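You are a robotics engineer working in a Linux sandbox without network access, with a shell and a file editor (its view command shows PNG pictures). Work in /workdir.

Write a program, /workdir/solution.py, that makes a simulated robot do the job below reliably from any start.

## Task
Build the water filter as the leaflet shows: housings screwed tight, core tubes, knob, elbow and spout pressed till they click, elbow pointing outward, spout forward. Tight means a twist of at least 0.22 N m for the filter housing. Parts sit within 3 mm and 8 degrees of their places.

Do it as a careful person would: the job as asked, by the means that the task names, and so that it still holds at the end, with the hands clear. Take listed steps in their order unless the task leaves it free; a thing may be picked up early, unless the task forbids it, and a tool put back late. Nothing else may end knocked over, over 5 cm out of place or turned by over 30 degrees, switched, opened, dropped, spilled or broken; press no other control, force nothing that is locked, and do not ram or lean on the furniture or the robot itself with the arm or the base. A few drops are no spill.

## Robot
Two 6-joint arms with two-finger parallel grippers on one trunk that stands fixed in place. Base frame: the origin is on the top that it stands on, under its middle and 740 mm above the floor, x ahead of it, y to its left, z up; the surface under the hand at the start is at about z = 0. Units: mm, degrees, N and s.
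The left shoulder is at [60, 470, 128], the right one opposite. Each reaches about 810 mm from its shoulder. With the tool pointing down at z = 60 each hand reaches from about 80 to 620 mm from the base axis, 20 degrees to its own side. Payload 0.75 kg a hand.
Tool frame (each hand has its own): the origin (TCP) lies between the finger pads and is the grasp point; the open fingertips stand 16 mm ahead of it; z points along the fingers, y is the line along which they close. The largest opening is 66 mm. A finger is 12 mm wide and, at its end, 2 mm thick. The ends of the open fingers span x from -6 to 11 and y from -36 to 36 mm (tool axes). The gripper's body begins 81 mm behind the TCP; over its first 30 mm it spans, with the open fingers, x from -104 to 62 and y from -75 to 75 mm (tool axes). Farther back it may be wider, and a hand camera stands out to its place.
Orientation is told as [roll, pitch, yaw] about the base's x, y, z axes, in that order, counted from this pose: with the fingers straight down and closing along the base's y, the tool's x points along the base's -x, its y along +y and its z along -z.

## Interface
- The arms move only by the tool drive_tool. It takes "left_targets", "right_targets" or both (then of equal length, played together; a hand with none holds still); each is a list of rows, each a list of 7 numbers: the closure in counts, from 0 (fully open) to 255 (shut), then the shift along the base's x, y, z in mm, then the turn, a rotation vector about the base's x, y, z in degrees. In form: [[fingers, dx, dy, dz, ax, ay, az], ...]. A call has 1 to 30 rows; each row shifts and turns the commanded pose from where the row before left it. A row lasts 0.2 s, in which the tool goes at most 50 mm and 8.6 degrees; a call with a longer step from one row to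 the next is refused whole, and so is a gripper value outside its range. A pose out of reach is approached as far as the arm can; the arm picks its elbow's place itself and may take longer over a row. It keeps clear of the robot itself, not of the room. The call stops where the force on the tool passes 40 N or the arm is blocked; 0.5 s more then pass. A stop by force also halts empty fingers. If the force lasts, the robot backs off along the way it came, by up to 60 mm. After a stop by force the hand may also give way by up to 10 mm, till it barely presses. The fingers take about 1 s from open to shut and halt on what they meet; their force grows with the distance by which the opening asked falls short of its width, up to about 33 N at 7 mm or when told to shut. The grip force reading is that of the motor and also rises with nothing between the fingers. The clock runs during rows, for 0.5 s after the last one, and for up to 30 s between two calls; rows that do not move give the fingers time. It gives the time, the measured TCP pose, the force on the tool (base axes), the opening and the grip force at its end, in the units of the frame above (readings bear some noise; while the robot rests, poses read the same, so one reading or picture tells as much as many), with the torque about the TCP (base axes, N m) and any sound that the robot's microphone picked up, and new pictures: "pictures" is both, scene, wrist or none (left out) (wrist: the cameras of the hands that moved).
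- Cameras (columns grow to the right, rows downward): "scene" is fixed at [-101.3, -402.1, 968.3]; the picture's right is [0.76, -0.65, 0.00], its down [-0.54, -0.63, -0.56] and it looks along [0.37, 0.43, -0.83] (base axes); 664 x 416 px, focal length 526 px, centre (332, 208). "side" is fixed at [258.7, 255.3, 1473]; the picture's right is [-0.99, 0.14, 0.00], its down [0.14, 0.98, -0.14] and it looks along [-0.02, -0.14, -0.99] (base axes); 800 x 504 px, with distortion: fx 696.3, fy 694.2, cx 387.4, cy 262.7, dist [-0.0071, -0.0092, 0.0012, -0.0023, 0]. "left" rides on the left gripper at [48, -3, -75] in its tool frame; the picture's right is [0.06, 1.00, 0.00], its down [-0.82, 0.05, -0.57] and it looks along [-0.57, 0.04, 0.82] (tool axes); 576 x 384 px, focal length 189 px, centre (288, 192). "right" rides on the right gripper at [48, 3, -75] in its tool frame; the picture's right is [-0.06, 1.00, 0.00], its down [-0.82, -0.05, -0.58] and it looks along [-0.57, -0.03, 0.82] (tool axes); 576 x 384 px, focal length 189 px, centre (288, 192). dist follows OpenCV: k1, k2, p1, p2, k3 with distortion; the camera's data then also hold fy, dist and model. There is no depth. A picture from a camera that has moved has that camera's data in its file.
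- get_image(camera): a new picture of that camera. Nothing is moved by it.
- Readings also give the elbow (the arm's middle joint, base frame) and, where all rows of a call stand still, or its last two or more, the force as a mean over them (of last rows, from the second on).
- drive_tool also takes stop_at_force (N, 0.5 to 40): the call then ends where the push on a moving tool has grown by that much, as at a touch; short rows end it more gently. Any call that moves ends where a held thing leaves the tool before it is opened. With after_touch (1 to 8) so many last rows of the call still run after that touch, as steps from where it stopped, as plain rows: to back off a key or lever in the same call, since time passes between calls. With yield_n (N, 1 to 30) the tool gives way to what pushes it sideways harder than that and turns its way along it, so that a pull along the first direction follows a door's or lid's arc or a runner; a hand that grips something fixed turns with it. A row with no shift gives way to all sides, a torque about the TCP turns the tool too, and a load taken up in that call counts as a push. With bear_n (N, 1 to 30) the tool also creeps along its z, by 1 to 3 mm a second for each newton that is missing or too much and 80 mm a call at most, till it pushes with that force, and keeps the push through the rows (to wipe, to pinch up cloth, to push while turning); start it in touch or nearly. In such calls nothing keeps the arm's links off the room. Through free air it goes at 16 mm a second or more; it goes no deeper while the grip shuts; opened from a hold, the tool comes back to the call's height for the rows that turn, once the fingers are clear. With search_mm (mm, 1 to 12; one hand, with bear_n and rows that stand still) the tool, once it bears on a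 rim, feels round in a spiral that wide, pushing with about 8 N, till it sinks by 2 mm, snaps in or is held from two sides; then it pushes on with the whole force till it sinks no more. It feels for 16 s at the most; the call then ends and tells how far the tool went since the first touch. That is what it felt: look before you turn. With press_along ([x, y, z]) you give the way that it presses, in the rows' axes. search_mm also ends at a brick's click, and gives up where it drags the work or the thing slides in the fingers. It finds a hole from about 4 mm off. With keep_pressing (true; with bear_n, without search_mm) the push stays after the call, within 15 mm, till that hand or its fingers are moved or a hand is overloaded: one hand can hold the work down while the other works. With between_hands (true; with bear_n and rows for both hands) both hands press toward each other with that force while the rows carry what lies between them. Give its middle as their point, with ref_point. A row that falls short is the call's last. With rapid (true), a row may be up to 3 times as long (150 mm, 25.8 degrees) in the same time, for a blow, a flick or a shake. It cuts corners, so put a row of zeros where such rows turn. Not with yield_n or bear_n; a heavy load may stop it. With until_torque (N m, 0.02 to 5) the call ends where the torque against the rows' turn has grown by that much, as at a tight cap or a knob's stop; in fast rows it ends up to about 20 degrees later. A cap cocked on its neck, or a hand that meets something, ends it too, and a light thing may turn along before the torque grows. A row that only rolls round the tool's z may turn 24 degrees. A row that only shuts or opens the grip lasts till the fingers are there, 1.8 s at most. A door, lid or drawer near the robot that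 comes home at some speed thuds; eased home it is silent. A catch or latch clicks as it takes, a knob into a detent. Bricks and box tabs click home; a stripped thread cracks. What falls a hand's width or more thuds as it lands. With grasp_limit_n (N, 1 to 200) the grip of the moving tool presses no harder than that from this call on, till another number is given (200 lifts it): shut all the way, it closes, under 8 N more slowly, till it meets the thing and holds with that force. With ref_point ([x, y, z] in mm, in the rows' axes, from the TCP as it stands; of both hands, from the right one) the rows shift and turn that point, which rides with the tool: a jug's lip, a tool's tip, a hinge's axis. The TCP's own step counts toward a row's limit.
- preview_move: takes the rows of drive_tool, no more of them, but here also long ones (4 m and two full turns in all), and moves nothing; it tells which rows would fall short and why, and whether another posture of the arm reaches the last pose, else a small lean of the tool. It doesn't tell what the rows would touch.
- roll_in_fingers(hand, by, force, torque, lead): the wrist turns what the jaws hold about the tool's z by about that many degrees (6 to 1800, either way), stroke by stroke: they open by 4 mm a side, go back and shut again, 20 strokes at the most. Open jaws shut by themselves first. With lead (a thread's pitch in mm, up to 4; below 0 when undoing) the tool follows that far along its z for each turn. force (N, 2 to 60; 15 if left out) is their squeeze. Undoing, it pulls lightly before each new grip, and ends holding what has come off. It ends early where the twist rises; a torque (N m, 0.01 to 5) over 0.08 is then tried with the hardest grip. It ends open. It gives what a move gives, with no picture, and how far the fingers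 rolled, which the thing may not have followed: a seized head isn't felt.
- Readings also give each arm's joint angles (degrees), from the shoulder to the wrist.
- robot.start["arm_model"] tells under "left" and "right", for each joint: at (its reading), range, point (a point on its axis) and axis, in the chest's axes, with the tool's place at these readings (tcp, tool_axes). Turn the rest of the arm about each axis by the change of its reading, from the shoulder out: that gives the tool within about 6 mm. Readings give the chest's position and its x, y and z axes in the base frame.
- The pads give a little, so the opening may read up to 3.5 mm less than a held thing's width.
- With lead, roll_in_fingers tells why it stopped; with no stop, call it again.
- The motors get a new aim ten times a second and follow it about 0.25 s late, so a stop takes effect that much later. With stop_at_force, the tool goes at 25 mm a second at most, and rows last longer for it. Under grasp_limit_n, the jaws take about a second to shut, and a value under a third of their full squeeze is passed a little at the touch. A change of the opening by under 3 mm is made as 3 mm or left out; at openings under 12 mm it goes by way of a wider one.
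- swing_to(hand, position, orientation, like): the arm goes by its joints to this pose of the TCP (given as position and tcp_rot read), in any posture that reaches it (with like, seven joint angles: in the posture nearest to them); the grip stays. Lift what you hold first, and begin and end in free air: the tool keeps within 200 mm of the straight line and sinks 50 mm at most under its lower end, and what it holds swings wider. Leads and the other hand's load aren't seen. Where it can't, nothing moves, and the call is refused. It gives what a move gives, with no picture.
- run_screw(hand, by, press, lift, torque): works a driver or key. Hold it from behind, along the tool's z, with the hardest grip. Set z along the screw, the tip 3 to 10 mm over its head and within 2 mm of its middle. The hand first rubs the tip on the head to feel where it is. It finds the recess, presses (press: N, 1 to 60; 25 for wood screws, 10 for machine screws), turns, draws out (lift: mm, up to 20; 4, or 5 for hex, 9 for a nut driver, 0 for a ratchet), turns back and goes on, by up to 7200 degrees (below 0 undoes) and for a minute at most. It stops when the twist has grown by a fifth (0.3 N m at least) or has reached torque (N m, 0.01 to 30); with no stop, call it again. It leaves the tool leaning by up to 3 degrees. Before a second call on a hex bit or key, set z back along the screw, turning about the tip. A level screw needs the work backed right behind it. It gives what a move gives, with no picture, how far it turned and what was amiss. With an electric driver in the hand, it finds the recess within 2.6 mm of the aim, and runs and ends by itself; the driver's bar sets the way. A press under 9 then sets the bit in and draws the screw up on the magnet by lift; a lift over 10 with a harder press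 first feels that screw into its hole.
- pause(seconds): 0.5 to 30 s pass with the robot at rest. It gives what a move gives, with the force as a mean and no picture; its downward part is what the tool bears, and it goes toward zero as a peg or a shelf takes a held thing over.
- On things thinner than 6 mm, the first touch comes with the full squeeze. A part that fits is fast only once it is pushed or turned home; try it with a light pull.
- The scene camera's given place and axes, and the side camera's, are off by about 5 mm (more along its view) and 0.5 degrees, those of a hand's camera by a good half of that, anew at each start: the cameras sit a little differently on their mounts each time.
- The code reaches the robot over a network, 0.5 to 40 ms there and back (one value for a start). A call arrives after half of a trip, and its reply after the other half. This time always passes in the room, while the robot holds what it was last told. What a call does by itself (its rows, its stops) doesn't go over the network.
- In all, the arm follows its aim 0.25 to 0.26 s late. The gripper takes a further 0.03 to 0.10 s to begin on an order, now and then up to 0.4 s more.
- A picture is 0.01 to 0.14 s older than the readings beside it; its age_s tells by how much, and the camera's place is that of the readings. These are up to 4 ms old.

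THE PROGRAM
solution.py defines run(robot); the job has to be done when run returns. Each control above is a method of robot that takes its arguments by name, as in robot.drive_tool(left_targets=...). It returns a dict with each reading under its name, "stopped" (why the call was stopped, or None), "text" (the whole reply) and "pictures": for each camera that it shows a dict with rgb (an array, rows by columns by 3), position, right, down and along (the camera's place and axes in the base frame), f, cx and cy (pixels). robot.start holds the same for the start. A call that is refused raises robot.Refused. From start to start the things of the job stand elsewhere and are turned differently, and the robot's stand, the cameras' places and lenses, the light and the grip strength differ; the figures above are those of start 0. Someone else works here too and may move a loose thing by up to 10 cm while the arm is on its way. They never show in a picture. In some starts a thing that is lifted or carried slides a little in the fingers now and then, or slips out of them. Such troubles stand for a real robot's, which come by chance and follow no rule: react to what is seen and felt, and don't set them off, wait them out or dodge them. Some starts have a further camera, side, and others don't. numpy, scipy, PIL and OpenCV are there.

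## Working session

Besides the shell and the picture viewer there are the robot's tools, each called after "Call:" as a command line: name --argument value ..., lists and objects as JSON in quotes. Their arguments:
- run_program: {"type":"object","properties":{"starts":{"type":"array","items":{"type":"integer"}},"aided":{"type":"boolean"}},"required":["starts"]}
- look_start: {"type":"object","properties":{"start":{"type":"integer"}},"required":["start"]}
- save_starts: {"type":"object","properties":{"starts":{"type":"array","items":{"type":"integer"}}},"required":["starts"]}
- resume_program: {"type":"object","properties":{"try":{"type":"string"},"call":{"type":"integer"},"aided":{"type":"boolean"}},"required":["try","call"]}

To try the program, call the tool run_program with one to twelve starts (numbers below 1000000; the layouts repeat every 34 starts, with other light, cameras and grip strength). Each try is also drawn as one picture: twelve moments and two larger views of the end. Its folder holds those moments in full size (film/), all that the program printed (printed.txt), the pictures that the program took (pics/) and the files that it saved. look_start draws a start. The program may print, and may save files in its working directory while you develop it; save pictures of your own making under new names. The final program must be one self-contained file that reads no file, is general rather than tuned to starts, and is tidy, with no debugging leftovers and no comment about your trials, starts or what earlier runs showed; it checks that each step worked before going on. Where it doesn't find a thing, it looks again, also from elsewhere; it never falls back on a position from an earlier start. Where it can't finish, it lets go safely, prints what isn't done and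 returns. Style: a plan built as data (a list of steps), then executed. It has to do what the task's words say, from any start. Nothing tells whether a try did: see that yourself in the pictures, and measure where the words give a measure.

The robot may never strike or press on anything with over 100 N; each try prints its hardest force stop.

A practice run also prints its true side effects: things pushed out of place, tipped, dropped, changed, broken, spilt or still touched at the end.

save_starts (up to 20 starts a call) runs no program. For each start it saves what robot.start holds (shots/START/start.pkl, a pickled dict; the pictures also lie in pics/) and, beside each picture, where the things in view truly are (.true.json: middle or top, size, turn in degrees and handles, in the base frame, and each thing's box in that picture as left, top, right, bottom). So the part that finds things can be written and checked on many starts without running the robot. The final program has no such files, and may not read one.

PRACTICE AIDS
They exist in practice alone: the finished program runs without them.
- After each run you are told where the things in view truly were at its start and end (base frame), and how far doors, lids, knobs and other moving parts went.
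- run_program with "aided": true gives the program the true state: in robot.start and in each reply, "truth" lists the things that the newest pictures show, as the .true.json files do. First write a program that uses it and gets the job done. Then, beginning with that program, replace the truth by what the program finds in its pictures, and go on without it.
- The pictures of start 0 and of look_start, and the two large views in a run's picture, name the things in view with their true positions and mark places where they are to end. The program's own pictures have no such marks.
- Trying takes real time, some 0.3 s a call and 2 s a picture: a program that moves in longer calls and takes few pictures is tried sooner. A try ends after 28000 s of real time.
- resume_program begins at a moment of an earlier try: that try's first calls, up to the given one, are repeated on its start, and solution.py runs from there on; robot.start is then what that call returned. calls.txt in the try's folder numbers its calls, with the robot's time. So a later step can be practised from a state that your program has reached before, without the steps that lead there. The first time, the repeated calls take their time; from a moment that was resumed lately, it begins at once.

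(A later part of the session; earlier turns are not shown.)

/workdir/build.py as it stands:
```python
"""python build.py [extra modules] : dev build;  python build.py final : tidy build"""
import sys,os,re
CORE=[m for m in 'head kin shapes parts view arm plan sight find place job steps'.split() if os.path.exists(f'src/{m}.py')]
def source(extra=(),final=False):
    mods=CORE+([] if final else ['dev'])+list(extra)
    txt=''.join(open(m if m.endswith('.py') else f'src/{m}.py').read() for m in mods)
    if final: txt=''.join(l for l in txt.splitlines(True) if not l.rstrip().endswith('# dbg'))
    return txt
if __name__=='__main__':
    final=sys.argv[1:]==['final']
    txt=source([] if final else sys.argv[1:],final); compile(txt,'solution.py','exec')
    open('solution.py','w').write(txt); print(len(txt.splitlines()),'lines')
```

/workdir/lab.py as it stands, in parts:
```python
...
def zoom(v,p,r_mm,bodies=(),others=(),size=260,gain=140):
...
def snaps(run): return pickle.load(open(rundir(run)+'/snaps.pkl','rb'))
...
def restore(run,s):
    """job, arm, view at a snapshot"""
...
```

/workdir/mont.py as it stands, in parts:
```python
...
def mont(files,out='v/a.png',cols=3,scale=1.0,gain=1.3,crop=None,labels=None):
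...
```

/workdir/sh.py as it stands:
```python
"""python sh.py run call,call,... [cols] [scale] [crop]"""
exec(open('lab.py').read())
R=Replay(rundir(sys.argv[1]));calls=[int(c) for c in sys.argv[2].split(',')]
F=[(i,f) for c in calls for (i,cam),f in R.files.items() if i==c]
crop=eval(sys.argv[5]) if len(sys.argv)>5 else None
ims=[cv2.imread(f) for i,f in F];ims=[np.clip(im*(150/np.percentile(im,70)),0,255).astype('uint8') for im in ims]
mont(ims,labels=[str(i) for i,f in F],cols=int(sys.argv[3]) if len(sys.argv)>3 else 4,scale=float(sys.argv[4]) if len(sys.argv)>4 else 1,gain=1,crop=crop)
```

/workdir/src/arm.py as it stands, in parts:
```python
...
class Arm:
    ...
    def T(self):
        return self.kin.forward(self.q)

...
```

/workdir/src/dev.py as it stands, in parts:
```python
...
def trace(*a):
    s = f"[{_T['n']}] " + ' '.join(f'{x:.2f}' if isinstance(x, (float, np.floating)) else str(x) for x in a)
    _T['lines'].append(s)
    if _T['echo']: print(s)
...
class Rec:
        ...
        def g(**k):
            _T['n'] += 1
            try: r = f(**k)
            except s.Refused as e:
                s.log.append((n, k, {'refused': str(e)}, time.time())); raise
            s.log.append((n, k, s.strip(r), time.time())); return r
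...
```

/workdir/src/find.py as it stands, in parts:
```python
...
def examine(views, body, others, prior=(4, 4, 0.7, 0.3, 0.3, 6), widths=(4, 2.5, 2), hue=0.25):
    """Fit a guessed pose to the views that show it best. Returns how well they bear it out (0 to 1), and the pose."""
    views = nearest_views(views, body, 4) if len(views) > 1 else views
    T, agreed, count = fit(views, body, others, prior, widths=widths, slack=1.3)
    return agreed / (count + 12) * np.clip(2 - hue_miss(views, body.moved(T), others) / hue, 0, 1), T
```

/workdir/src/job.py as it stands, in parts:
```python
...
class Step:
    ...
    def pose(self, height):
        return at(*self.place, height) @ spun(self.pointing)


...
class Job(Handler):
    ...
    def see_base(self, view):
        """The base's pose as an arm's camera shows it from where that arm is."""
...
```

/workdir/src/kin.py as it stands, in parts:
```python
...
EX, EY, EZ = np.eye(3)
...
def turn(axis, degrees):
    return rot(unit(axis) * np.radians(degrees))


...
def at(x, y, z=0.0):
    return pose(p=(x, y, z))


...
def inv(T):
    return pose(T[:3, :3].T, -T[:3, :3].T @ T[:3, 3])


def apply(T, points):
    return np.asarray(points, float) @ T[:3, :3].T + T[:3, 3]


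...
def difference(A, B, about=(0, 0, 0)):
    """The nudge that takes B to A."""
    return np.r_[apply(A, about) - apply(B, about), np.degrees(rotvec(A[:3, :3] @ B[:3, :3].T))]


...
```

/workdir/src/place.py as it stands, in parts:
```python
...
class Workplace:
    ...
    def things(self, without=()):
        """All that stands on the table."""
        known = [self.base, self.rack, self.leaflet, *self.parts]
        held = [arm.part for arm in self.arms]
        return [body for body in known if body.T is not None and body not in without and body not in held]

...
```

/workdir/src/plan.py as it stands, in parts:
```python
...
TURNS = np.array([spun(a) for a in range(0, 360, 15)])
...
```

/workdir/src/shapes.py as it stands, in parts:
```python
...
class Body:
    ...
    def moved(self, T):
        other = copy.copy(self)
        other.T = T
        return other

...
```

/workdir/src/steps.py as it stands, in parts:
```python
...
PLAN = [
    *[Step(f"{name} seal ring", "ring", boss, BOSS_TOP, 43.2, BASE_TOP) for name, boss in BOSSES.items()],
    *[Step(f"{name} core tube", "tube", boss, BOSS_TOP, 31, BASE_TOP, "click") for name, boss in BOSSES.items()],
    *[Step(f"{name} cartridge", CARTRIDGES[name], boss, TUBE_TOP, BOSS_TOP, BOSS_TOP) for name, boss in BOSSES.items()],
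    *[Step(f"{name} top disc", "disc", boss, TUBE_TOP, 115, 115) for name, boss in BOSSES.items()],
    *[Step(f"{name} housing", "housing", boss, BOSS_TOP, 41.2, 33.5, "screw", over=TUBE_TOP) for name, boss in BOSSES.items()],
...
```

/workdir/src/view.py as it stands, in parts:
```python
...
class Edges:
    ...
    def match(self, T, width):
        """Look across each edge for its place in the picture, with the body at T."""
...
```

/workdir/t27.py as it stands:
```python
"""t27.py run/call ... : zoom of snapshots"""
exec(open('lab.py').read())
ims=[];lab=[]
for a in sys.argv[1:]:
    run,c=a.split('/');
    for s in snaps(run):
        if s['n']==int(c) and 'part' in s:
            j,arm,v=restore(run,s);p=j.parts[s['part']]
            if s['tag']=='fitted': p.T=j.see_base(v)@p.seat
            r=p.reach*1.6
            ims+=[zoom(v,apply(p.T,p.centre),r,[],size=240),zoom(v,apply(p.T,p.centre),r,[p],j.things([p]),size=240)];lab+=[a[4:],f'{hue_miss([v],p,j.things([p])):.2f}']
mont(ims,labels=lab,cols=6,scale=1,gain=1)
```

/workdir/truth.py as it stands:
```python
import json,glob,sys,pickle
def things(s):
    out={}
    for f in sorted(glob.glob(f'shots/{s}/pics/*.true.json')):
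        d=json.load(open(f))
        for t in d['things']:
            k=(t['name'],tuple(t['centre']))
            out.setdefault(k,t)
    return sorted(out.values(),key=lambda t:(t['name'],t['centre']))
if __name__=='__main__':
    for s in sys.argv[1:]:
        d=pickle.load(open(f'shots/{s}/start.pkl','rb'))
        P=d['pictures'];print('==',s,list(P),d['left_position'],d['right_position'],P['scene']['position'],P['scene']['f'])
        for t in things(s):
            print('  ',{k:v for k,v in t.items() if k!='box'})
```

View /workdir/v/a.png

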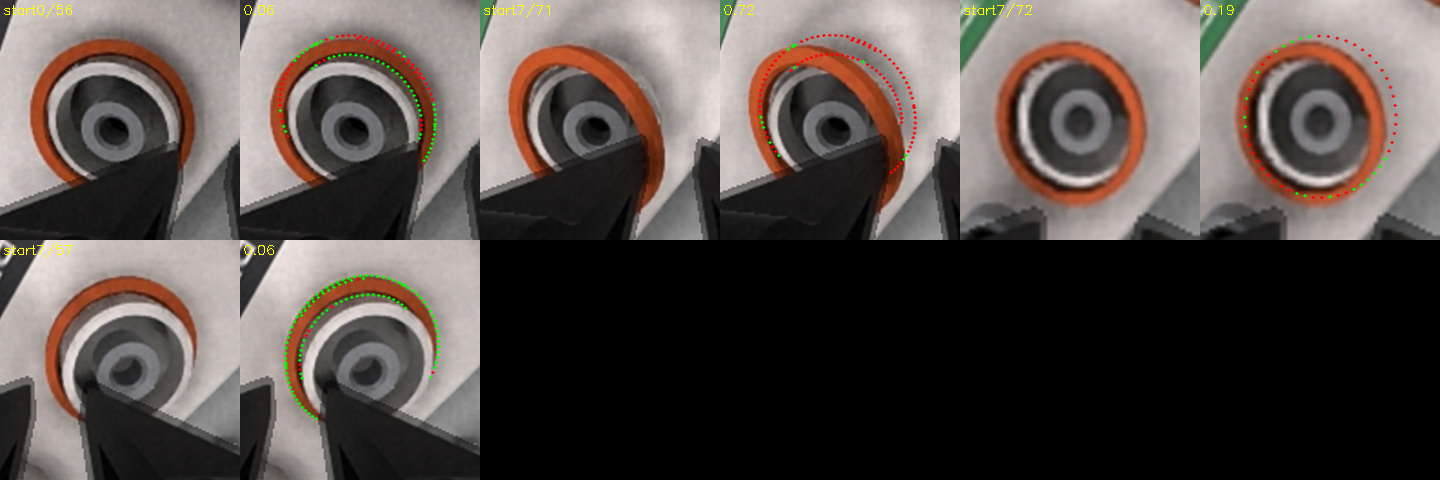

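```bash
cd /workdir && grep -h "FITTED" runs/01[567]*/trace.txt | python -c "
import sys,re,numpy as np,collections
D=collections.defaultdict(list)
for l in sys.stdin:
    m=re.match(r'\[\d+\] FITTED (.*?) (-?\d\.\d\d) \[(.*?)\]',l)
    k=m.group(1).split()[-1];D[k].append([float(m.group(2))]+[float(x) for x in m.group(3).split()])
np.set_printoptions(precision=2,suppress=True,linewidth=200)
for k,v in D.items():
    v=np.array(v);f=np.c_[v[:,0],np.hypot(v[:,1],v[:,2]),v[:,3],np.hypot(v[:,4],v[:,5])]
    print(k,len(v),'score/lat/z/tilt');
    for c in range(4): print('   ',np.percentile(f[:,c],[0,5,25,50,75,95,100]))
    if k=='ring': print(f[(f[:,1]>1.7)|(f[:,2]>0.5)|(f[:,3]>2)|(f[:,0]<0.7)])
"; grep -h -c "" runs/017*/trace.txt | head -1; grep -H "TROUBLE\|tamped\|rubbed" runs/017*/trace.txt | cut -c1-170
```

```text
ring 99 score/lat/z/tilt
    [0.   0.23 0.66 0.8  0.84 0.86 0.88]
    [0.06 0.24 0.71 1.01 1.42 2.09 3.41]
    [-3.43 -1.98 -1.46 -1.1  -0.34  8.49 12.35]
    [0.11 0.2  0.53 0.92 1.45 2.29 2.95]
[[ 0.37  2.92  7.73  0.87]
 [ 0.78  1.01 11.82  1.49]
 [ 0.37  1.81  8.49  0.63]
 [ 0.26  1.3  -1.69  0.13]
 [ 0.28  1.67 -1.53  0.12]
 [ 0.34  0.82  0.86  0.44]
 [ 0.47  0.67  0.39  0.87]
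 [ 0.31  2.03  5.86  0.81]
 [ 0.55  0.43  8.66  1.13]
 [ 0.35  1.83  7.38  0.48]
 [ 0.65  3.02 -3.43  0.97]
 [ 0.23  1.54 12.35  0.72]
 [ 0.    1.03 -2.29  0.18]
 [ 0.    1.75 -1.85  0.21]
 [ 0.03  0.67 -0.49  0.51]
 [ 0.    0.78  0.18  0.36]
 [ 0.29  0.24 -2.9   0.11]
 [ 0.37  0.86 -1.47  0.16]
 [ 0.21  0.98 -2.03  0.21]
 [ 0.59  1.05  4.06  1.58]
 [ 0.57  2.27  6.8   2.28]
 [ 0.65  1.37  3.19  2.08]
 [ 0.76  1.9  -1.42  0.42]
 [ 0.66  1.17  8.5   1.83]
 [ 0.83  0.26  0.21  2.54]
 [ 0.68  0.4   2.63  2.95]
 [ 0.87  0.55 -2.07  2.41]
 [ 0.29  2.54  7.1   1.03]
 [ 0.65  1.1   8.16  1.81]
 [ 0.6   1.31  9.3   1.59]
 [ 0.79  0.98 -0.5   2.24]
 [ 0.66  0.98  1.21  2.39]
 [ 0.39  2.07  7.54  0.89]
 [ 0.69  3.41  1.09  0.51]
 [ 0.74  0.8   6.09  2.61]
 [ 0.85  0.56 -1.33  2.27]]
tube 37 score/lat/z/tilt
    [0.41 0.44 0.53 0.57 0.63 0.64 0.66]
    [0.04 0.12 0.26 0.43 0.64 2.32 2.71]
    [-1.19 -0.83 -0.27  0.41  2.58 15.99 17.53]
    [0.14 0.17 0.31 0.75 1.1  2.16 2.73]
cartridge 36 score/lat/z/tilt
    [0.52 0.61 0.7  0.74 0.8  0.87 0.89]
    [0.1  0.29 0.64 1.05 1.41 2.12 2.36]
    [0.06 0.24 0.87 1.21 1.58 1.93 2.24]
    [0.42 0.46 0.92 1.22 1.56 2.04 2.21]
disc 36 score/lat/z/tilt
    [0.64 0.68 0.71 0.74 0.77 0.8  0.84]
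    [0.09 0.21 0.39 0.54 0.88 1.14 1.32]
    [-2.33 -1.81 -0.88 -0.49  0.27  0.63  0.65]
    [0.04 0.26 0.46 0.59 0.74 0.92 1.13]
housing 148 score/lat/z/tilt
    [0.46 0.54 0.62 0.67 0.7  0.79 0.81]
    [0.05 0.13 0.42 1.   1.81 3.76 5.54]
    [-3.61 -1.85  2.96  5.12  6.64  8.07  9.84]
    [0.06 0.22 0.43 0.68 1.14 2.   3.41]
strainer 5 score/lat/z/tilt
    [0.01 0.01 0.02 0.11 0.25 0.39 0.43]
    [0.12 0.12 0.13 0.21 0.35 0.74 0.84]
    [-0.64 -0.61 -0.48 -0.12  0.12  0.24  0.27]
    [0.01 0.01 0.02 0.05 0.08 0.15 0.17]
valve 5 score/lat/z/tilt
    [0.   0.   0.   0.02 0.09 0.09 0.09]
    [0.   0.   0.   0.17 0.38 0.47 0.49]
    [-0.91 -0.86 -0.64 -0.34  0.   -0.    0.  ]
    [0.   0.   0.   0.02 0.06 0.07 0.08]
knob 5 score/lat/z/tilt
    [0.68 0.69 0.72 0.76 0.79 0.83 0.84]
    [0.05 0.06 0.08 0.55 1.05 1.26 1.31]
    [-0.19 -0.1   0.26  0.62  1.37  1.45  1.47]
    [0.08 0.18 0.59 0.62 3.41 3.43 3.44]
elbow 5 score/lat/z/tilt
    [0.5  0.51 0.57 0.58 0.59 0.61 0.62]
    [0.53 0.55 0.61 0.65 0.89 1.24 1.33]
    [-1.93 -1.83 -1.44 -1.22 -1.02  0.55  0.94]
    [0.23 0.25 0.29 0.47 0.7  1.02 1.1 ]
spout 4 score/lat/z/tilt
    [0.66 0.67 0.69 0.71 0.73 0.76 0.77]
    [0.52 0.68 1.32 1.67 1.87 2.16 2.23]
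    [-2.28 -2.1  -1.37 -0.51  0.34  1.03  1.2 ]
    [0.17 0.21 0.36 0.66 0.98 1.2  1.26]
145
runs/017_start13/trace.txt:[44] rubbed 2.00 [-0.07 -2.22 44.43 -0.88 -0.42  0.14]
runs/017_start23/trace.txt:[55] tamped sediment seal ring [-1.05  0.48 28.15 -0.31  0.05 -0.02]
runs/017_start23/trace.txt:[89] tamped carbon seal ring [ 0.55 -0.15 29.37 -0.33 -0.02  0.08]
runs/017_start9/trace.txt:[52] tamped sediment seal ring [ 0.1   0.6  28.54 -0.12  0.25  0.1 ]
```

```bash
cd /workdir && cat > t38.py <<'E'
"""ring fits with cocked hypotheses"""
exec(open('lab.py').read())
ims=[];lab=[]
for run in sys.argv[1:]:
    for s in snaps(run):
        if s['tag']=='fitted' and 'ring' in s['step']:
            j,arm,v=restore(run,s);p=j.parts[s['part']];step=next(x for x in PLAN if x.what==s['step'])
            base,others=j.see_base(v),j.things([p]);t0=time.time()
            up=[examine([v],p.moved(base@step.pose(h)),others,(1,1,3,3,3,0.02),(5,3,2,1.5),0.55) for h in np.arange(step.seat,step.rim+1,5)]
            co=[examine([v],p.moved(base@step.pose(h)@turning@at(sh,0)@pose(turn(EY,t))),others,(2,2,2,4,4,0.02),(5,3,2,1.5),0.55) for turning in TURNS[::3] for h,sh,t in ((38.5,4,18),)]
            a=max(up,key=lambda o:o[0]);b=max(co,key=lambda o:o[0])
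            f=lambda o:(lambda d:f"{o[0]:.2f} lat {np.hypot(*d[:2]):.1f} z {d[2]:.1f} tilt {np.hypot(*d[3:5]):.1f}")(difference(inv(base)@o[1],p.seat))
            if a[0]<0.75 or b[0]>a[0]-0.05 or difference(inv(base)@a[1],p.seat)[2]>0.3:
                print(run,s['n'],f(a),'|',f(b),round(time.time()-t0,1),flush=True)
                w=max(a,b,key=lambda o:o[0]);ims.append(zoom(v,apply(p.T,p.centre),50,[p.moved(w[1])],others,size=200));lab.append(f"{run[4:]}/{s['n']}")
mont(ims,labels=lab,cols=7,scale=1,gain=1)
E
python t38.py $(ls runs | grep '^01[67]')
```

```text
016_start10 47 0.71 lat 0.7 z 6.1 tilt 7.6 | 0.74 lat 0.6 z 7.1 tilt 24.4 0.2
016_start10 58 0.88 lat 1.5 z -1.2 tilt 1.8 | 0.84 lat 1.2 z 1.1 tilt 12.6 0.2
016_start10 88 0.61 lat 2.0 z 6.2 tilt 6.5 | 0.67 lat 1.0 z 7.8 tilt 20.7 0.2
016_start10 99 0.78 lat 0.8 z 5.4 tilt 11.9 | 0.78 lat 0.7 z 6.7 tilt 26.5 0.2
016_start13 45 0.73 lat 1.7 z -1.4 tilt 0.9 | 0.62 lat 0.5 z 2.7 tilt 6.5 0.2
016_start23 63 0.67 lat 1.0 z 7.1 tilt 5.1 | 0.68 lat 0.4 z 7.3 tilt 22.5 0.2
017_start0 56 0.87 lat 0.4 z 6.4 tilt 10.7 | 0.86 lat 0.2 z 8.5 tilt 24.6 0.2
017_start13 67 0.35 lat 1.8 z 12.7 tilt 9.9 | 0.62 lat 5.1 z 11.7 tilt 24.5 0.1
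017_start23 44 0.79 lat 0.9 z 6.9 tilt 5.2 | 0.76 lat 0.9 z 6.7 tilt 21.1 0.2
017_start23 76 0.65 lat 1.1 z 7.9 tilt 4.2 | 0.62 lat 1.0 z 7.5 tilt 20.3 0.2
017_start3 56 0.69 lat 0.9 z 2.4 tilt 5.5 | 0.81 lat 0.5 z 9.4 tilt 28.6 0.2
017_start7 71 0.44 lat 1.5 z 12.0 tilt 9.6 | 0.71 lat 4.5 z 11.3 tilt 22.3 0.2
017_start7 72 0.73 lat 3.4 z 0.8 tilt 0.4 | 0.88 lat 3.7 z 8.9 tilt 20.7 0.2
017_start9 43 0.76 lat 1.0 z 5.6 tilt 7.0 | 0.81 lat 1.4 z 5.5 tilt 28.2 0.2
```

View /workdir/v/a.png

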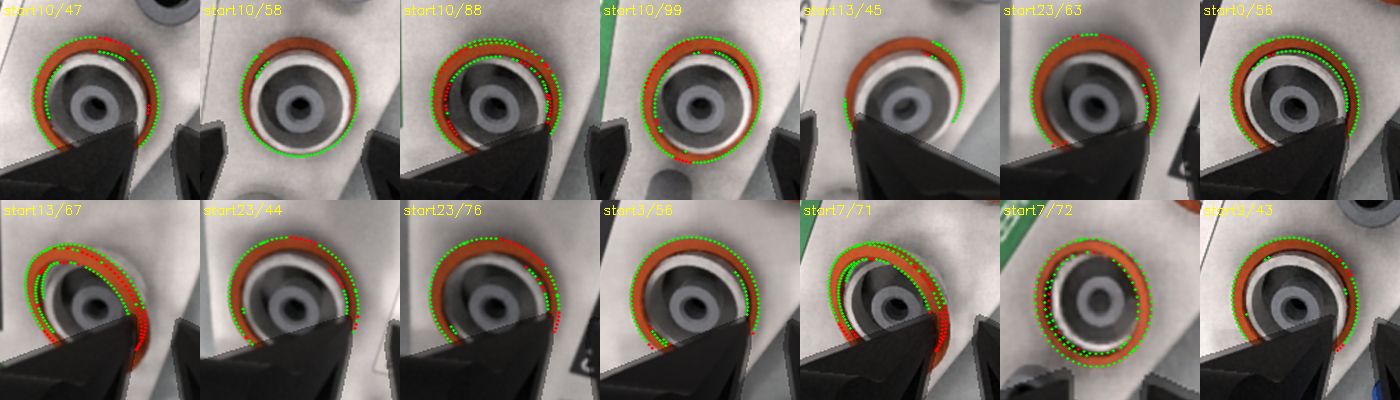

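```bash
cd /workdir && for s in 13 3; do echo == $s; grep -v "settle\|sighting\|calibrated" runs/017_start$s/trace.txt | sed -n '/STEP carbon seal/,/STEP mineral/p' | cut -c1-160 | tail -12; done; python sh.py 017_start13 64,65,66,67,68,69 3 0.8
```

```text
== 13
[57] base 274 378 [-0.36  0.5   0.42  0.2  -0.14  0.14]
[60] sink [-0.09  0.24  3.56  0.23 -0.34 -0.45] [3.8, -10.7, 2.5]
[61] sink [-0.4   0.55  1.87  0.33 -0.3  -0.45] [4.4, -9.1, 3.1]
[62] sink [-0.27  0.23  1.76  0.24 -0.34 -0.44] [3.5, -8.2, 1.8]
[63] sink [-0.24 -0.    1.34  0.15 -0.38 -0.43] [3.7, -8.4, 2.7]
[64] sink [ 0.24  0.55  0.52 -0.32 -0.83 -0.56] [5.8, -13.4, 8.4]
[64] enter ring [ 0.24  0.55 42.92 -0.32 -0.83 -0.56]
[67] base 307 393 [-0.46 -0.12  0.5   0.2  -0.18 -0.05]
[67] FITTED carbon seal ring 0.29 [ 0.14 -2.54  7.1  -0.27  0.99  0.04] [0.08 0.29 0.27 0.25]
[69] base 715 750 [-0.05  0.48 -0.09  0.02  0.03 -0.08]
[69] FITTED carbon seal ring 0.86 [-0.43  1.08 -1.25 -0.41 -0.62  0.01] [0.84 0.86 0.86 0.86]
[69] STEP mineral seal ring
== 3
[45] confirm ring 0.54 [-0.13  0.04  0.15  0.    0.03  0.  ] [0.54 0.54] 
[46] gripped 4.50 32.40 [ 0.2  -0.23  1.17 -0.07 -0.1   0.25]
[47] held ring 4.20  0.46 [ 0.25  0.4   0.53  0.87 -0.24  0.85] 0.48 [ 0.02 -0.22  2.52  1.92 -2.6   0.23]
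[48] held ring 4.20  0.53 [-0.23 -0.39  0.06 -0.74  0.14 -0.75] 0.52 [-0.33 -0.34 -0.1  -0.82  0.61 -0.45]
[48] base 389 501 [-0.41 -0.67 -0.35 -0.02 -0.03 -0.06]
[51] sink [-0.25 -0.56  4.81 -0.12 -0.23  0.01] [6.6, -10.8, 3.1]
[52] sink [ 0.15 -0.36  2.21 -0.12 -0.23  0.01] [-4.2, 4.9, 1.0]
[53] sink [ 1.07  0.8   0.02  0.24 -0.24  0.11] [-7.8, 13.3, 1.2]
[53] enter ring [ 1.07  0.8  42.42  0.24 -0.24  0.11]
[56] base 422 515 [ 0.35 -0.03 -0.17 -0.01 -0.03  0.03]
[56] FITTED carbon seal ring 0.66 [ 0.8   0.56  1.21 -1.04 -2.15 -0.  ] [0.66 0.5  0.52 0.52]
[56] STEP mineral seal ring
```

View /workdir/v/a.png

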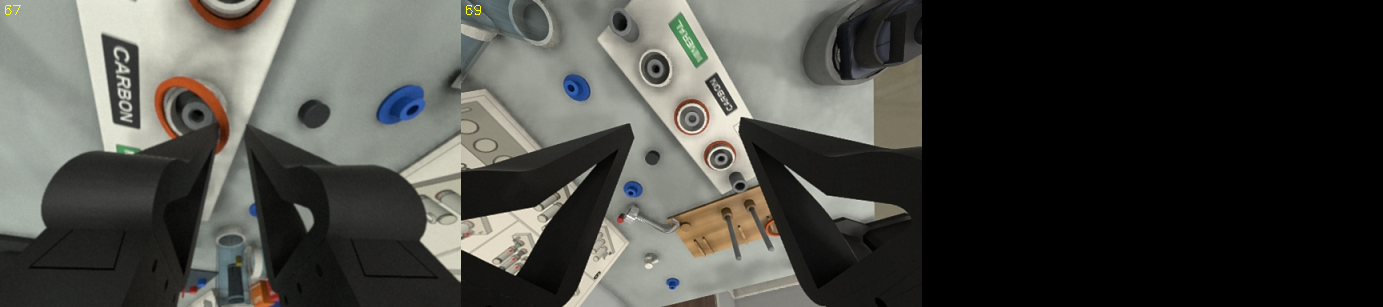

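```bash
cd /workdir && cat t32.py; python t32.py 017_start13 63 68; python t32.py 017_start7 67 73; python t32.py 017_start7 53 58
```

```text
"""t32.py run a b : calls"""
import pickle,sys,glob,numpy as np
L=pickle.load(open(sorted(glob.glob(f'runs/{sys.argv[1]}*'))[0]+'/log.pkl','rb'))
for i in range(int(sys.argv[2]),int(sys.argv[3])+1):
    n,k,r,t=L[i];h='left' if 'left_targets' in k or k.get('hand')=='left' else 'right'
    print(i,n[:5],h[0],len(k.get(h+'_targets',[])),r.get('t'),r.get(h+'_position'),r.get(h+'_tcp_rot'),r.get(h+'_width'),r.get(h+'_contact_force'),r.get(h+'_joint angles'),r.get('stopped') or '')
63 drive l 2 152.9 [266.2, -6.9, 57.3] [6.3, -0.7, -67.6] 4.4 [3.7, -8.4, 2.7] [69.0, 36.7, 0.0, 68.1, -6.6, 74.7, 3.1] 
64 drive l 2 153.9 [266.5, -6.3, 56.7] [6.5, -1.3, -67.8] 4.4 [5.8, -13.4, 8.4] [69.1, 36.3, 0.0, 69.1, -6.8, 73.6, 3.2] 
65 drive l 1 154.6 [266.5, -6.4, 56.7] [6.5, -1.4, -67.8] 4.4 [-0.8, 1.2, -1.2] [69.1, 36.2, 0.0, 69.2, -6.8, 73.5, 3.2] 
66 drive l 2 155.8 [271.6, -4.3, 57.2] [7.0, -1.4, -67.6] 16.0 [-0.2, 4.7, -1.8] [68.7, 36.2, 0.0, 69.1, -7.3, 73.6, 3.1] 
67 drive l 5 157.3 [264.8, -7.8, 77.7] [6.7, -1.0, -67.9] 17.0 [-2.0, -1.7, -10.5] [69.4, 35.6, 0.0, 66.3, -6.9, 77.5, 3.0] 
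68 drive l 21 162.2 [293.9, 504.2, 288.0] [3.4, -1.1, -1.3] 16.3 [9.2, 0.8, 4.8] [-5.6, -23.1, 0.0, 101.5, -3.3, 100.0, -7.6] 
67 drive l 2 153.2 [316.2, 116.7, 62.2] [5.6, -1.9, -61.0] 4.3 [-5.4, 7.8, 0.6] [56.5, 19.8, 0.0, 95.8, -6.1, 62.3, -1.7] 
68 drive l 2 154.1 [316.0, 116.6, 60.2] [5.5, -2.4, -61.0] 4.3 [5.9, -10.5, 7.3] [56.5, 19.6, 0.0, 96.4, -6.1, 61.3, -1.6] 
69 drive l 1 154.8 [316.0, 116.6, 60.3] [5.5, -2.4, -61.0] 4.3 [-2.0, 2.0, 0.8] [56.5, 19.6, 0.0, 96.5, -6.1, 61.3, -1.6] 
70 drive l 2 155.9 [320.6, 119.3, 60.9] [6.2, -2.5, -60.8] 15.7 [1.5, 3.9, 0.7] [56.1, 19.6, 0.0, 96.4, -6.8, 61.2, -1.5] 
71 drive l 5 157.4 [315.9, 116.9, 80.8] [5.6, -1.9, -60.9] 17.3 [-2.1, -2.0, -12.9] [56.6, 18.3, 0.0, 94.2, -6.0, 65.4, -1.9] 
72 drive l 6 159.3 [303.2, 91.9, 198.7] [4.0, 8.4, -54.6] 16.4 [-9.6, 19.0, -7.5] [58.7, 24.9, 0.0, 61.2, -3.4, 102.6, 3.3] 
73 swing l 0 160.1 [303.9, 90.6, 200.0] [4.0, 8.5, -54.6] 16.4 [-10.4, 17.9, -8.5] [58.7, 25.3, 0.0, 60.3, -3.4, 103.2, 3.3] 
53 drive l 2 128.1 [274.7, 176.4, 65.0] [5.7, -3.1, -61.6] 4.3 [-1.1, 2.8, 3.3] [56.8, 6.8, 0.0, 114.5, -6.6, 55.4, -1.1] 
54 drive l 2 129.1 [274.1, 176.0, 61.7] [5.4, -2.8, -61.4] 4.3 [-3.5, 4.1, 3.6] [56.8, 7.3, 0.0, 114.5, -6.2, 55.3, -1.1] 
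55 drive l 1 129.8 [274.1, 176.1, 61.3] [5.4, -2.7, -61.5] 4.3 [0.5, -1.0, -0.4] [56.8, 7.3, 0.0, 114.4, -6.2, 55.3, -1.2] 
56 drive l 2 130.9 [274.5, 176.0, 61.4] [5.5, -2.8, -61.5] 16.4 [0.9, -2.3, -0.5] [56.8, 7.3, 0.0, 114.4, -6.3, 55.2, -1.2] 
57 drive l 5 132.4 [275.0, 176.5, 86.3] [5.6, -2.8, -61.5] 16.4 [0.6, 0.9, -10.1] [56.7, 5.0, 0.0, 112.2, -6.2, 59.8, -1.7] 
58 swing l 0 133.2 [275.0, 176.5, 86.8] [5.6, -2.8, -61.5] 16.4 [0.2, 0.7, -8.6] [56.7, 4.9, 0.0, 112.1, -6.2, 59.9, -1.7] 
```

```bash
cd /workdir && cat > t39.py <<'E'
import pickle,sys,glob,re,numpy as np
from scipy.spatial.transform import Rotation as Ro
np.set_printoptions(precision=1,suppress=True,linewidth=200)
rows=[]
for d in sorted(glob.glob('runs/01[567]*')):
    L=pickle.load(open(d+'/log.pkl','rb'));T=open(d+'/trace.txt').read().split('\n')
    for k,l in enumerate(T):
        m=re.match(r'\[(\d+)\] enter ring \[(.*?)\]',l)
        if m:
            n=int(m.group(1));e=np.array(m.group(2).split(),float);h='left' if 'left_targets' in L[n][1] else 'right'
            f=next((x for x in T[k:k+6] if 'FITTED' in x),None)
            if not f or n+3>=len(L): continue
            m=re.match(r'\[\d+\] FITTED (.*?) (-?\d\.\d\d) \[(.*?)\]',f);o=np.array(m.group(3).split(),float)
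            a,b=(np.array(L[n+i][2][h+'_position']) for i in (1,2))
            R=Ro.from_euler('xyz',L[n][2][h+'_tcp_rot'],degrees=True).as_matrix()@np.diag([-1,1,-1])
            y=R[:,1];g=[x for x in T[:k] if 'gripped' in x][-1];gz=float(re.search(r'\[\s*\S+\s+\S+\s+(\S+)',g.split('gripped')[1]).group(1))
            F=np.array(L[n][2][h+'_contact_force'])
            rows.append((e[2],f"{d[5:]:12s} {n:3d} z {e[2]:.1f} ey {e[:3]@(y*[1,1,0]):5.1f} gz {gz:4.1f} Fz {F[2]:5.1f} shift {(b-a)@y:5.1f} {np.linalg.norm(b-a):4.1f} score {m.group(2)} up {o[2]:.1f} {'BAD' if o[2]>.5 or float(m.group(2))<.6 else ''}"))
for _,r in sorted(rows): print(r)
E
python t39.py
```

```text
017_start3    65 z 40.2 ey   1.3 gz  1.2 Fz   5.9 shift   3.1  3.2 score 0.76 up -1.4 
015_start13   42 z 41.2 ey  -0.9 gz  0.3 Fz   3.3 shift  -5.4  5.4 score 0.75 up -1.7 
016_start0    43 z 41.2 ey   0.2 gz  0.4 Fz   1.2 shift   5.3  5.3 score 0.84 up -1.1 
016_start10   85 z 41.2 ey   1.3 gz  1.6 Fz   3.7 shift   5.7  5.7 score 0.57 up 6.8 BAD
015_start23   55 z 41.3 ey   0.6 gz  0.4 Fz   3.6 shift   5.2  5.4 score 0.23 up 12.3 BAD
017_start23   73 z 41.4 ey   0.9 gz  0.5 Fz   5.6 shift   5.5  5.6 score 0.60 up 9.3 BAD
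016_start30   69 z 41.4 ey  -0.2 gz -0.6 Fz  -0.3 shift   0.3  0.5 score 0.84 up -1.6 
016_start30   53 z 41.5 ey   0.6 gz -0.3 Fz   4.8 shift   5.3  5.4 score 0.79 up -0.4 
016_start13   76 z 41.6 ey   0.8 gz  0.4 Fz   5.6 shift   0.1  1.6 score 0.82 up -1.1 
017_start9    68 z 41.7 ey  -0.2 gz -0.8 Fz   5.3 shift   1.6  1.7 score 0.85 up -0.9 
017_start0    53 z 41.8 ey   0.7 gz  0.1 Fz   3.9 shift   5.7  5.7 score 0.68 up 2.6 BAD
017_start0    89 z 41.8 ey   1.3 gz  0.4 Fz   3.3 shift   5.6  5.6 score 0.79 up -0.4 
017_start23   41 z 41.8 ey   0.4 gz -0.7 Fz   6.0 shift   5.7  5.9 score 0.65 up 8.2 BAD
015_start0    93 z 41.9 ey  -0.8 gz  0.3 Fz   3.7 shift  -0.6  2.2 score 0.75 up -0.9 
015_start9    39 z 41.9 ey  -0.3 gz  0.3 Fz   3.7 shift   0.4  0.4 score 0.84 up -1.4 
015_start23   41 z 42.0 ey   0.7 gz  0.3 Fz   3.1 shift   5.8  6.3 score 0.84 up -0.8 
016_start13   42 z 42.0 ey  -0.5 gz -0.0 Fz   3.5 shift  -5.3  5.3 score 0.76 up -1.4 
016_start30   39 z 42.1 ey  -0.1 gz -0.2 Fz   1.9 shift  -0.3  0.6 score 0.83 up -1.3 
017_start5    39 z 42.1 ey  -0.1 gz -0.7 Fz   2.4 shift   0.3  0.7 score 0.86 up -1.2 
017_start1    45 z 42.2 ey  -0.8 gz  0.9 Fz   3.5 shift  -5.6  5.6 score 0.74 up -0.7 
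015_start10   54 z 42.2 ey  -0.0 gz -1.0 Fz   4.8 shift   1.0  1.1 score 0.85 up -1.3 
016_start2    60 z 42.2 ey   0.4 gz  0.9 Fz   2.7 shift   5.1  5.1 score 0.87 up -0.6 
015_start30   70 z 42.3 ey  -0.2 gz  1.3 Fz   4.1 shift  -5.2  5.2 score 0.00 up 0.2 BAD
017_start7    68 z 42.3 ey   0.7 gz  0.4 Fz   7.3 shift   5.4  5.4 score 0.39 up 7.5 BAD
015_start6    54 z 42.3 ey  -0.1 gz  0.7 Fz   2.0 shift   5.8  5.8 score 0.85 up -1.1 
017_start18   40 z 42.4 ey   0.1 gz  0.5 Fz   1.6 shift   0.0  0.4 score 0.82 up -1.6 
017_start3    53 z 42.4 ey   1.3 gz  1.2 Fz   1.2 shift   5.7  5.7 score 0.66 up 1.2 BAD
016_start23  104 z 42.4 ey   0.2 gz -0.2 Fz   1.0 shift   5.4  5.5 score 0.83 up 0.2 
017_start3    39 z 42.4 ey   0.1 gz -0.1 Fz   2.9 shift   5.3  5.3 score 0.78 up -1.0 
016_start10   44 z 42.5 ey   1.2 gz -1.1 Fz   3.3 shift  -0.1  0.7 score 0.59 up 4.1 BAD
017_start9    40 z 42.5 ey   0.0 gz  0.3 Fz   2.6 shift   0.3  0.3 score 0.74 up 6.1 BAD
017_start4    72 z 42.5 ey   1.2 gz  0.5 Fz   9.7 shift  -0.3  3.6 score 0.82 up -1.4 
016_start13   60 z 42.5 ey  -0.3 gz -0.4 Fz   7.8 shift   1.3  1.5 score 0.79 up -1.3 
016_start23   60 z 42.6 ey   1.0 gz  0.3 Fz  11.8 shift   5.5  5.6 score 0.66 up 8.5 BAD
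017_start7    54 z 42.6 ey  -0.1 gz -0.2 Fz   3.6 shift   0.3  0.4 score 0.85 up -0.7 
017_start27   85 z 42.6 ey   0.2 gz  0.2 Fz   3.9 shift  -0.1  1.3 score 0.79 up -1.3 
015_start0    60 z 42.6 ey   0.7 gz  0.9 Fz  10.6 shift   5.5  5.5 score 0.37 up 7.7 BAD
017_start18   55 z 42.7 ey   0.0 gz  0.4 Fz   6.8 shift  -0.5  0.9 score 0.82 up -1.3 
017_start33   82 z 42.7 ey   0.6 gz  1.2 Fz   6.4 shift   5.2  5.2 score 0.85 up 0.1 
017_start23  116 z 42.7 ey   0.3 gz  0.1 Fz   0.0 shift   5.2  5.4 score 0.83 up -1.4 
016_start2    45 z 42.7 ey   0.2 gz  0.5 Fz   5.7 shift   3.6  3.6 score 0.80 up -1.5 
015_start30   41 z 42.8 ey   0.2 gz  0.1 Fz   4.8 shift   5.6  5.6 score 0.81 up -1.6 
017_start5    91 z 42.8 ey   0.2 gz -0.2 Fz   3.3 shift  -0.2  0.3 score 0.86 up -1.4 
017_start9    85 z 42.8 ey  -0.6 gz  0.1 Fz   3.7 shift  -0.2  1.1 score 0.85 up -1.3 
015_start0    44 z 42.9 ey  -0.2 gz  0.4 Fz   3.7 shift  -0.3  0.4 score 0.84 up -1.2 
015_start10   70 z 42.9 ey  -0.0 gz  0.7 Fz   7.1 shift   5.6  5.6 score 0.37 up 8.5 BAD
017_start13   64 z 42.9 ey   0.4 gz  0.5 Fz   8.4 shift   5.5  5.5 score 0.29 up 7.1 BAD
017_start27   56 z 42.9 ey   1.4 gz  1.2 Fz   6.8 shift   5.6  5.7 score 0.79 up -1.7 
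015_start13   56 z 43.0 ey  -0.1 gz -0.4 Fz   6.4 shift   4.0  4.0 score 0.80 up -1.9 
016_start0    59 z 43.0 ey  -0.1 gz -1.7 Fz   0.8 shift  -0.0  0.2 score 0.82 up -0.6 
017_start0    41 z 43.0 ey  -0.0 gz  0.4 Fz   3.3 shift   0.1  0.1 score 0.81 up -0.7 
015_start6    41 z 43.0 ey   0.2 gz  1.5 Fz   2.4 shift  -0.0  0.1 score 0.84 up -1.1 
017_start1    78 z 43.1 ey  -0.3 gz  0.3 Fz  13.8 shift   3.4  3.5 score 0.80 up -1.1 
017_start7    42 z 43.1 ey  -0.4 gz  0.5 Fz   3.3 shift   0.4  0.5 score 0.85 up -0.8 
015_start10   39 z 43.1 ey   0.1 gz  0.7 Fz   3.6 shift   1.6  1.6 score 0.82 up -2.0 
015_start9    62 z 43.1 ey   0.4 gz  1.6 Fz   6.0 shift   5.6  5.6 score 0.80 up -0.3 
015_start30   55 z 43.1 ey   1.0 gz  1.5 Fz   4.2 shift   5.2  5.2 score 0.80 up -1.0 
016_start10   69 z 43.1 ey  -0.6 gz  0.4 Fz   6.6 shift   1.0  1.0 score 0.86 up -1.0 
016_start23   45 z 43.1 ey   0.4 gz -0.2 Fz   0.6 shift   0.1  0.1 score 0.85 up -1.3 
015_start9    51 z 43.2 ey  -0.1 gz  0.9 Fz   3.8 shift  -0.2  0.4 score 0.88 up -1.1 
017_start33   39 z 43.2 ey   0.2 gz -0.5 Fz   2.8 shift   0.6  0.7 score 0.80 up -1.7 
017_start33   54 z 43.2 ey   0.2 gz -0.9 Fz   3.2 shift  -0.1  1.9 score 0.80 up -1.5 
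017_start4    40 z 43.2 ey   0.3 gz  0.6 Fz   3.1 shift  -0.0  0.4 score 0.80 up -1.5 
017_start13   84 z 43.2 ey  -0.1 gz  0.5 Fz   7.6 shift   0.3  0.4 score 0.75 up -1.6 
017_start27   41 z 43.2 ey   0.6 gz  1.0 Fz   8.2 shift   5.8  5.8 score 0.79 up -0.5 
017_start1    63 z 43.2 ey  -0.1 gz -0.0 Fz   7.1 shift   1.8  1.9 score 0.81 up -1.8 
015_start2    40 z 43.3 ey   0.2 gz  0.9 Fz   9.3 shift   3.3  3.3 score 0.78 up -1.8 
015_start2    54 z 43.4 ey   1.2 gz  2.0 Fz   5.4 shift   5.6  5.6 score 0.31 up 5.9 BAD
016_start2    80 z 43.6 ey   0.2 gz  0.9 Fz   0.7 shift  -0.2  1.6 score 0.84 up -1.4 
015_start2   100 z 43.6 ey   0.4 gz  1.2 Fz   2.3 shift   4.6  4.6 score 0.35 up 7.4 BAD
017_start18   71 z 43.6 ey  -0.8 gz  0.1 Fz   8.3 shift  -0.1  0.4 score 0.85 up -1.9 
017_start4    54 z 43.8 ey  -0.2 gz  1.4 Fz   6.5 shift   0.0  0.5 score 0.82 up -1.8 
015_start13   72 z 44.0 ey  -0.9 gz  0.6 Fz  -0.5 shift   0.1  0.9 score 0.47 up 0.4 BAD
017_start5    60 z 44.0 ey   1.1 gz  1.6 Fz  11.1 shift  -0.0  0.1 score 0.81 up -1.0 
015_start6    73 z 44.3 ey  -0.1 gz  0.8 Fz   4.5 shift   0.2  1.6 score 0.84 up -0.9 
017_start13   48 z 44.3 ey  -0.8 gz  1.4 Fz  10.7 shift  -0.1  0.2 score 0.87 up -2.1 
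```

```bash
cd /workdir && for a in 23/55 0/60 10/70 2/54 2/100; do s=${a%/*}; n=${a#*/}; echo == $a; grep -v "settle\|sink\|\] base\|pressed" runs/015_start$s/trace.txt | sed -n "/\[$n\] enter ring/,/STEP/p" | cut -c1-130 | head -9; done
```

```text
== 23/55
[55] enter ring [ 0.62 -0.31 41.34  0.18  0.15  0.48]
[58] FITTED carbon seal ring 0.23 [ 0.96  1.2  12.35  0.14 -0.71 -0.01] [0.   0.2  0.17 0.23]
[59] FITTED carbon seal ring 0.00 [ 0.08 -1.03 -2.29  0.17 -0.06  0.  ] [0. 0. 0. 0.]
[60] FITTED carbon seal ring 0.00 [ 0.1  -1.75 -1.85  0.18  0.1  -0.  ] [0. 0. 0. 0.]
[61] FITTED carbon seal ring 0.03 [-0.4   0.54 -0.49 -0.48 -0.16 -0.03] [0.03 0.   0.   0.  ]
[61] TROUBLE carbon seal ring the ring is not in its place
[64] resync left [ 0.1 -0.1  0.3] [ 0.12 -0.25  0.03 -0.13 -0.22  0.11] [ 0.06 -0.13  0.52  0.07 -0.02  0.09]
[66] discover ring [] [0.3  0.05 0.   0.  ]
[67] discover ring [] [0.05 0.   0.  ]
== 0/60
[60] enter ring [ 0.4   0.57 42.64 -0.12 -0.3   0.32]
[63] FITTED carbon seal ring 0.37 [ 1.5  -2.5   7.73  0.42  0.76 -0.03] [0.   0.37 0.34 0.32]
[64] FITTED carbon seal ring 0.78 [-0.9  -0.46 11.82 -0.46  1.42 -0.  ] [0.56 0.73 0.76 0.78]
[77] tamped carbon seal ring [ 0.55  3.14 28.96  0.7   0.04  0.11]
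[79] FITTED carbon seal ring 0.85 [-0.22  0.97 -0.64  0.67 -1.07 -0.05] [0.82 0.85 0.81 0.01]
[79] STEP mineral seal ring
== 10/70
[70] enter ring [-0.03 -0.04 42.89  0.01 -0.35  0.19]
[73] FITTED mineral seal ring 0.37 [ 0.34 -1.78  8.49  0.45  0.44  0.07] [0.   0.37 0.33 0.29]
[74] FITTED mineral seal ring 0.26 [ 0.98  0.85 -1.69 -0.06 -0.12  0.  ] [0.26 0.21 0.16 0.08]
[75] FITTED mineral seal ring 0.28 [ 0.57  1.57 -1.53  0.02 -0.12 -0.  ] [0.28 0.24 0.14 0.07]
[76] FITTED mineral seal ring 0.34 [0.81 0.11 0.86 0.26 0.36 0.02] [0.3  0.34 0.32 0.33]
[76] TROUBLE mineral seal ring the ring is not in its place
[79] resync left [ 0.  -0.   0.3] [ 0.04 -0.14  0.14 -0.02  0.07 -0.09] [ 0.   -0.31  0.11  0.02 -0.07  0.  ]
[81] discover ring [] [0.03 0.   0.  ]
[82] discover ring [] [0.03 0.   0.  ]
== 2/54
[54] enter ring [ 1.13  0.43 43.42 -0.31 -0.14  0.61]
[57] FITTED carbon seal ring 0.31 [ 1.65 -1.18  5.86  0.79 -0.19 -0.05] [0.25 0.31 0.2  0.26]
[58] FITTED carbon seal ring 0.55 [ 0.05  0.43  8.66 -0.47  1.03  0.06] [0.   0.5  0.55 0.52]
[69] tamped carbon seal ring [ 0.53  0.17 28.94 -0.45  0.17 -0.17]
[71] FITTED carbon seal ring 0.84 [ 0.12  1.39 -1.27  0.43 -1.74 -0.07] [0.84 0.82 0.84 0.12]
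[71] STEP mineral seal ring
== 2/100
[100] enter ring [-0.23  0.56 43.59  0.21 -0.04 -0.3 ]
[103] FITTED mineral seal ring 0.35 [-0.49  1.76  7.38 -0.19  0.44  0.01] [0.   0.35 0.29 0.25]
[105] FITTED mineral seal ring 0.65 [-1.96  2.3  -3.43 -0.82 -0.51 -0.04] [0.65 0.54 0.44 0.32]
[105] STEP sediment core tube
```

```bash
cd /workdir && python t27.py 015_start23/58 015_start23/59 015_start23/60 015_start10/73 015_start10/74 015_start10/75 015_start2/103 015_start2/105 015_start0/64 2>&1 | tail -3
```

```text
(no output)
```

View /workdir/v/a.png

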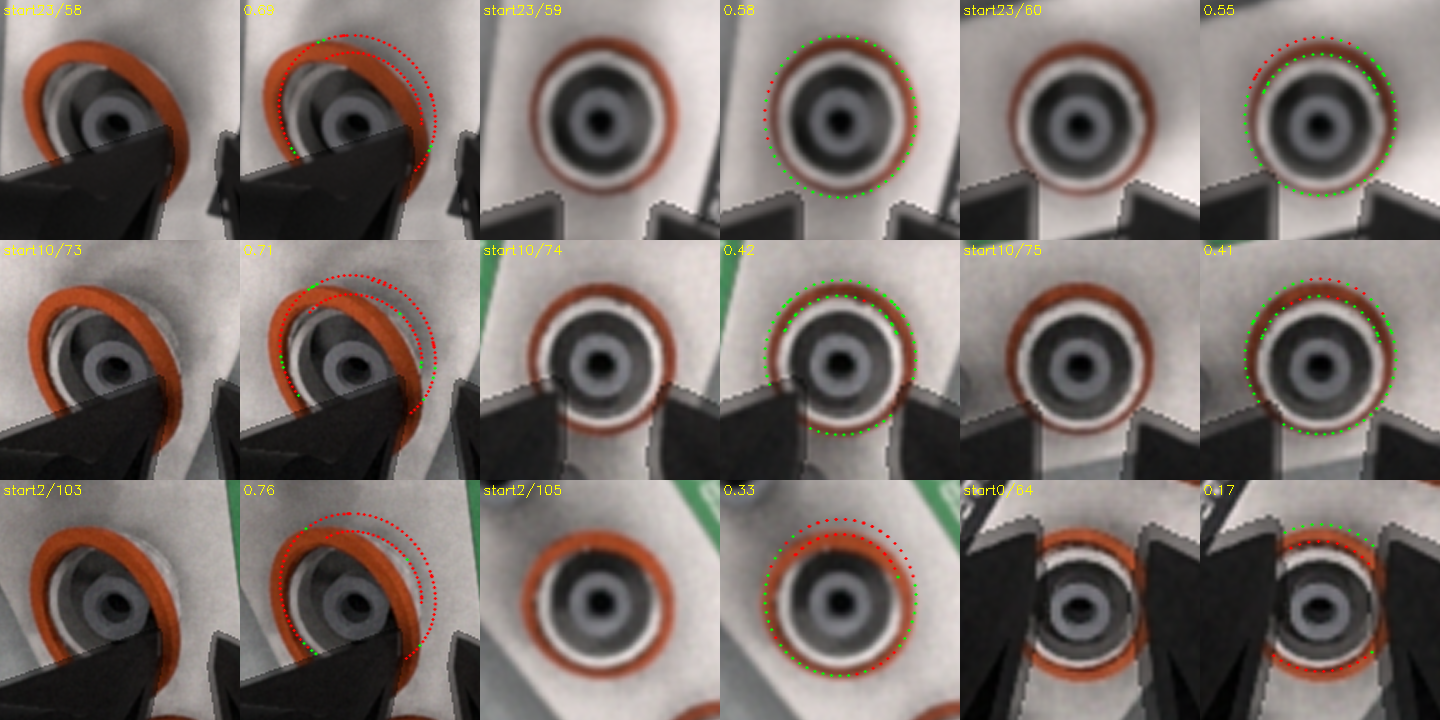

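```bash
cd /workdir && python - <<'E'
import pickle,numpy as np
np.set_printoptions(precision=2,suppress=True,linewidth=200)
for r,ns in (('017_start13',(65,66,67)),('017_start7',(69,70,71))):
    L=pickle.load(open(f'runs/{r}/log.pkl','rb'))
    for n in ns:
        print(n,np.array(L[n][1]['left_targets']),L[n][2]['left_position']);print([l for l in L[n][2]['text'].split('\n') if not l.startswith(('left','right','chest'))])
E
```

```text
65 [[255.     1.    -0.81   6.25  -0.37  -0.44  -0.59]] [266.5, -6.4, 56.7]
['t: 154.6']
66 [[193.18   0.     0.     0.     0.     0.     0.  ]
 [193.18   0.     0.     0.     0.     0.     0.  ]] [271.6, -4.3, 57.2]
['t: 155.8']
67 [[193.18   5.93   0.01  11.8   -1.01  -0.95   0.17]
 [193.18  -0.36   0.29   8.67   0.    -0.02   0.07]
 [193.18  -0.37   0.29   8.67   0.    -0.01   0.07]
 [193.18  -0.37   0.29   8.67   0.    -0.01   0.08]
 [193.18   0.     0.     0.     0.     0.     0.  ]] [264.8, -7.8, 77.7]
['t: 157.3']
69 [[255.     1.97  -1.27   2.56  -0.31  -0.45  -0.05]] [316.0, 116.6, 60.3]
['t: 154.8']
70 [[193.18   0.     0.     0.     0.     0.     0.  ]
 [193.18   0.     0.     0.     0.     0.     0.  ]] [320.6, 119.3, 60.9]
['t: 155.9']
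71 [[193.18   6.15   0.5   10.75  -0.76  -1.37   0.1 ]
 [193.18  -0.31   0.29   8.72   0.01  -0.03   0.08]
 [193.18  -0.32   0.29   8.72   0.01  -0.03   0.08]
 [193.18  -0.32   0.29   8.71   0.01  -0.03   0.08]
 [193.18   0.     0.     0.     0.     0.     0.  ]] [315.9, 116.9, 80.8]
['t: 157.4']
```

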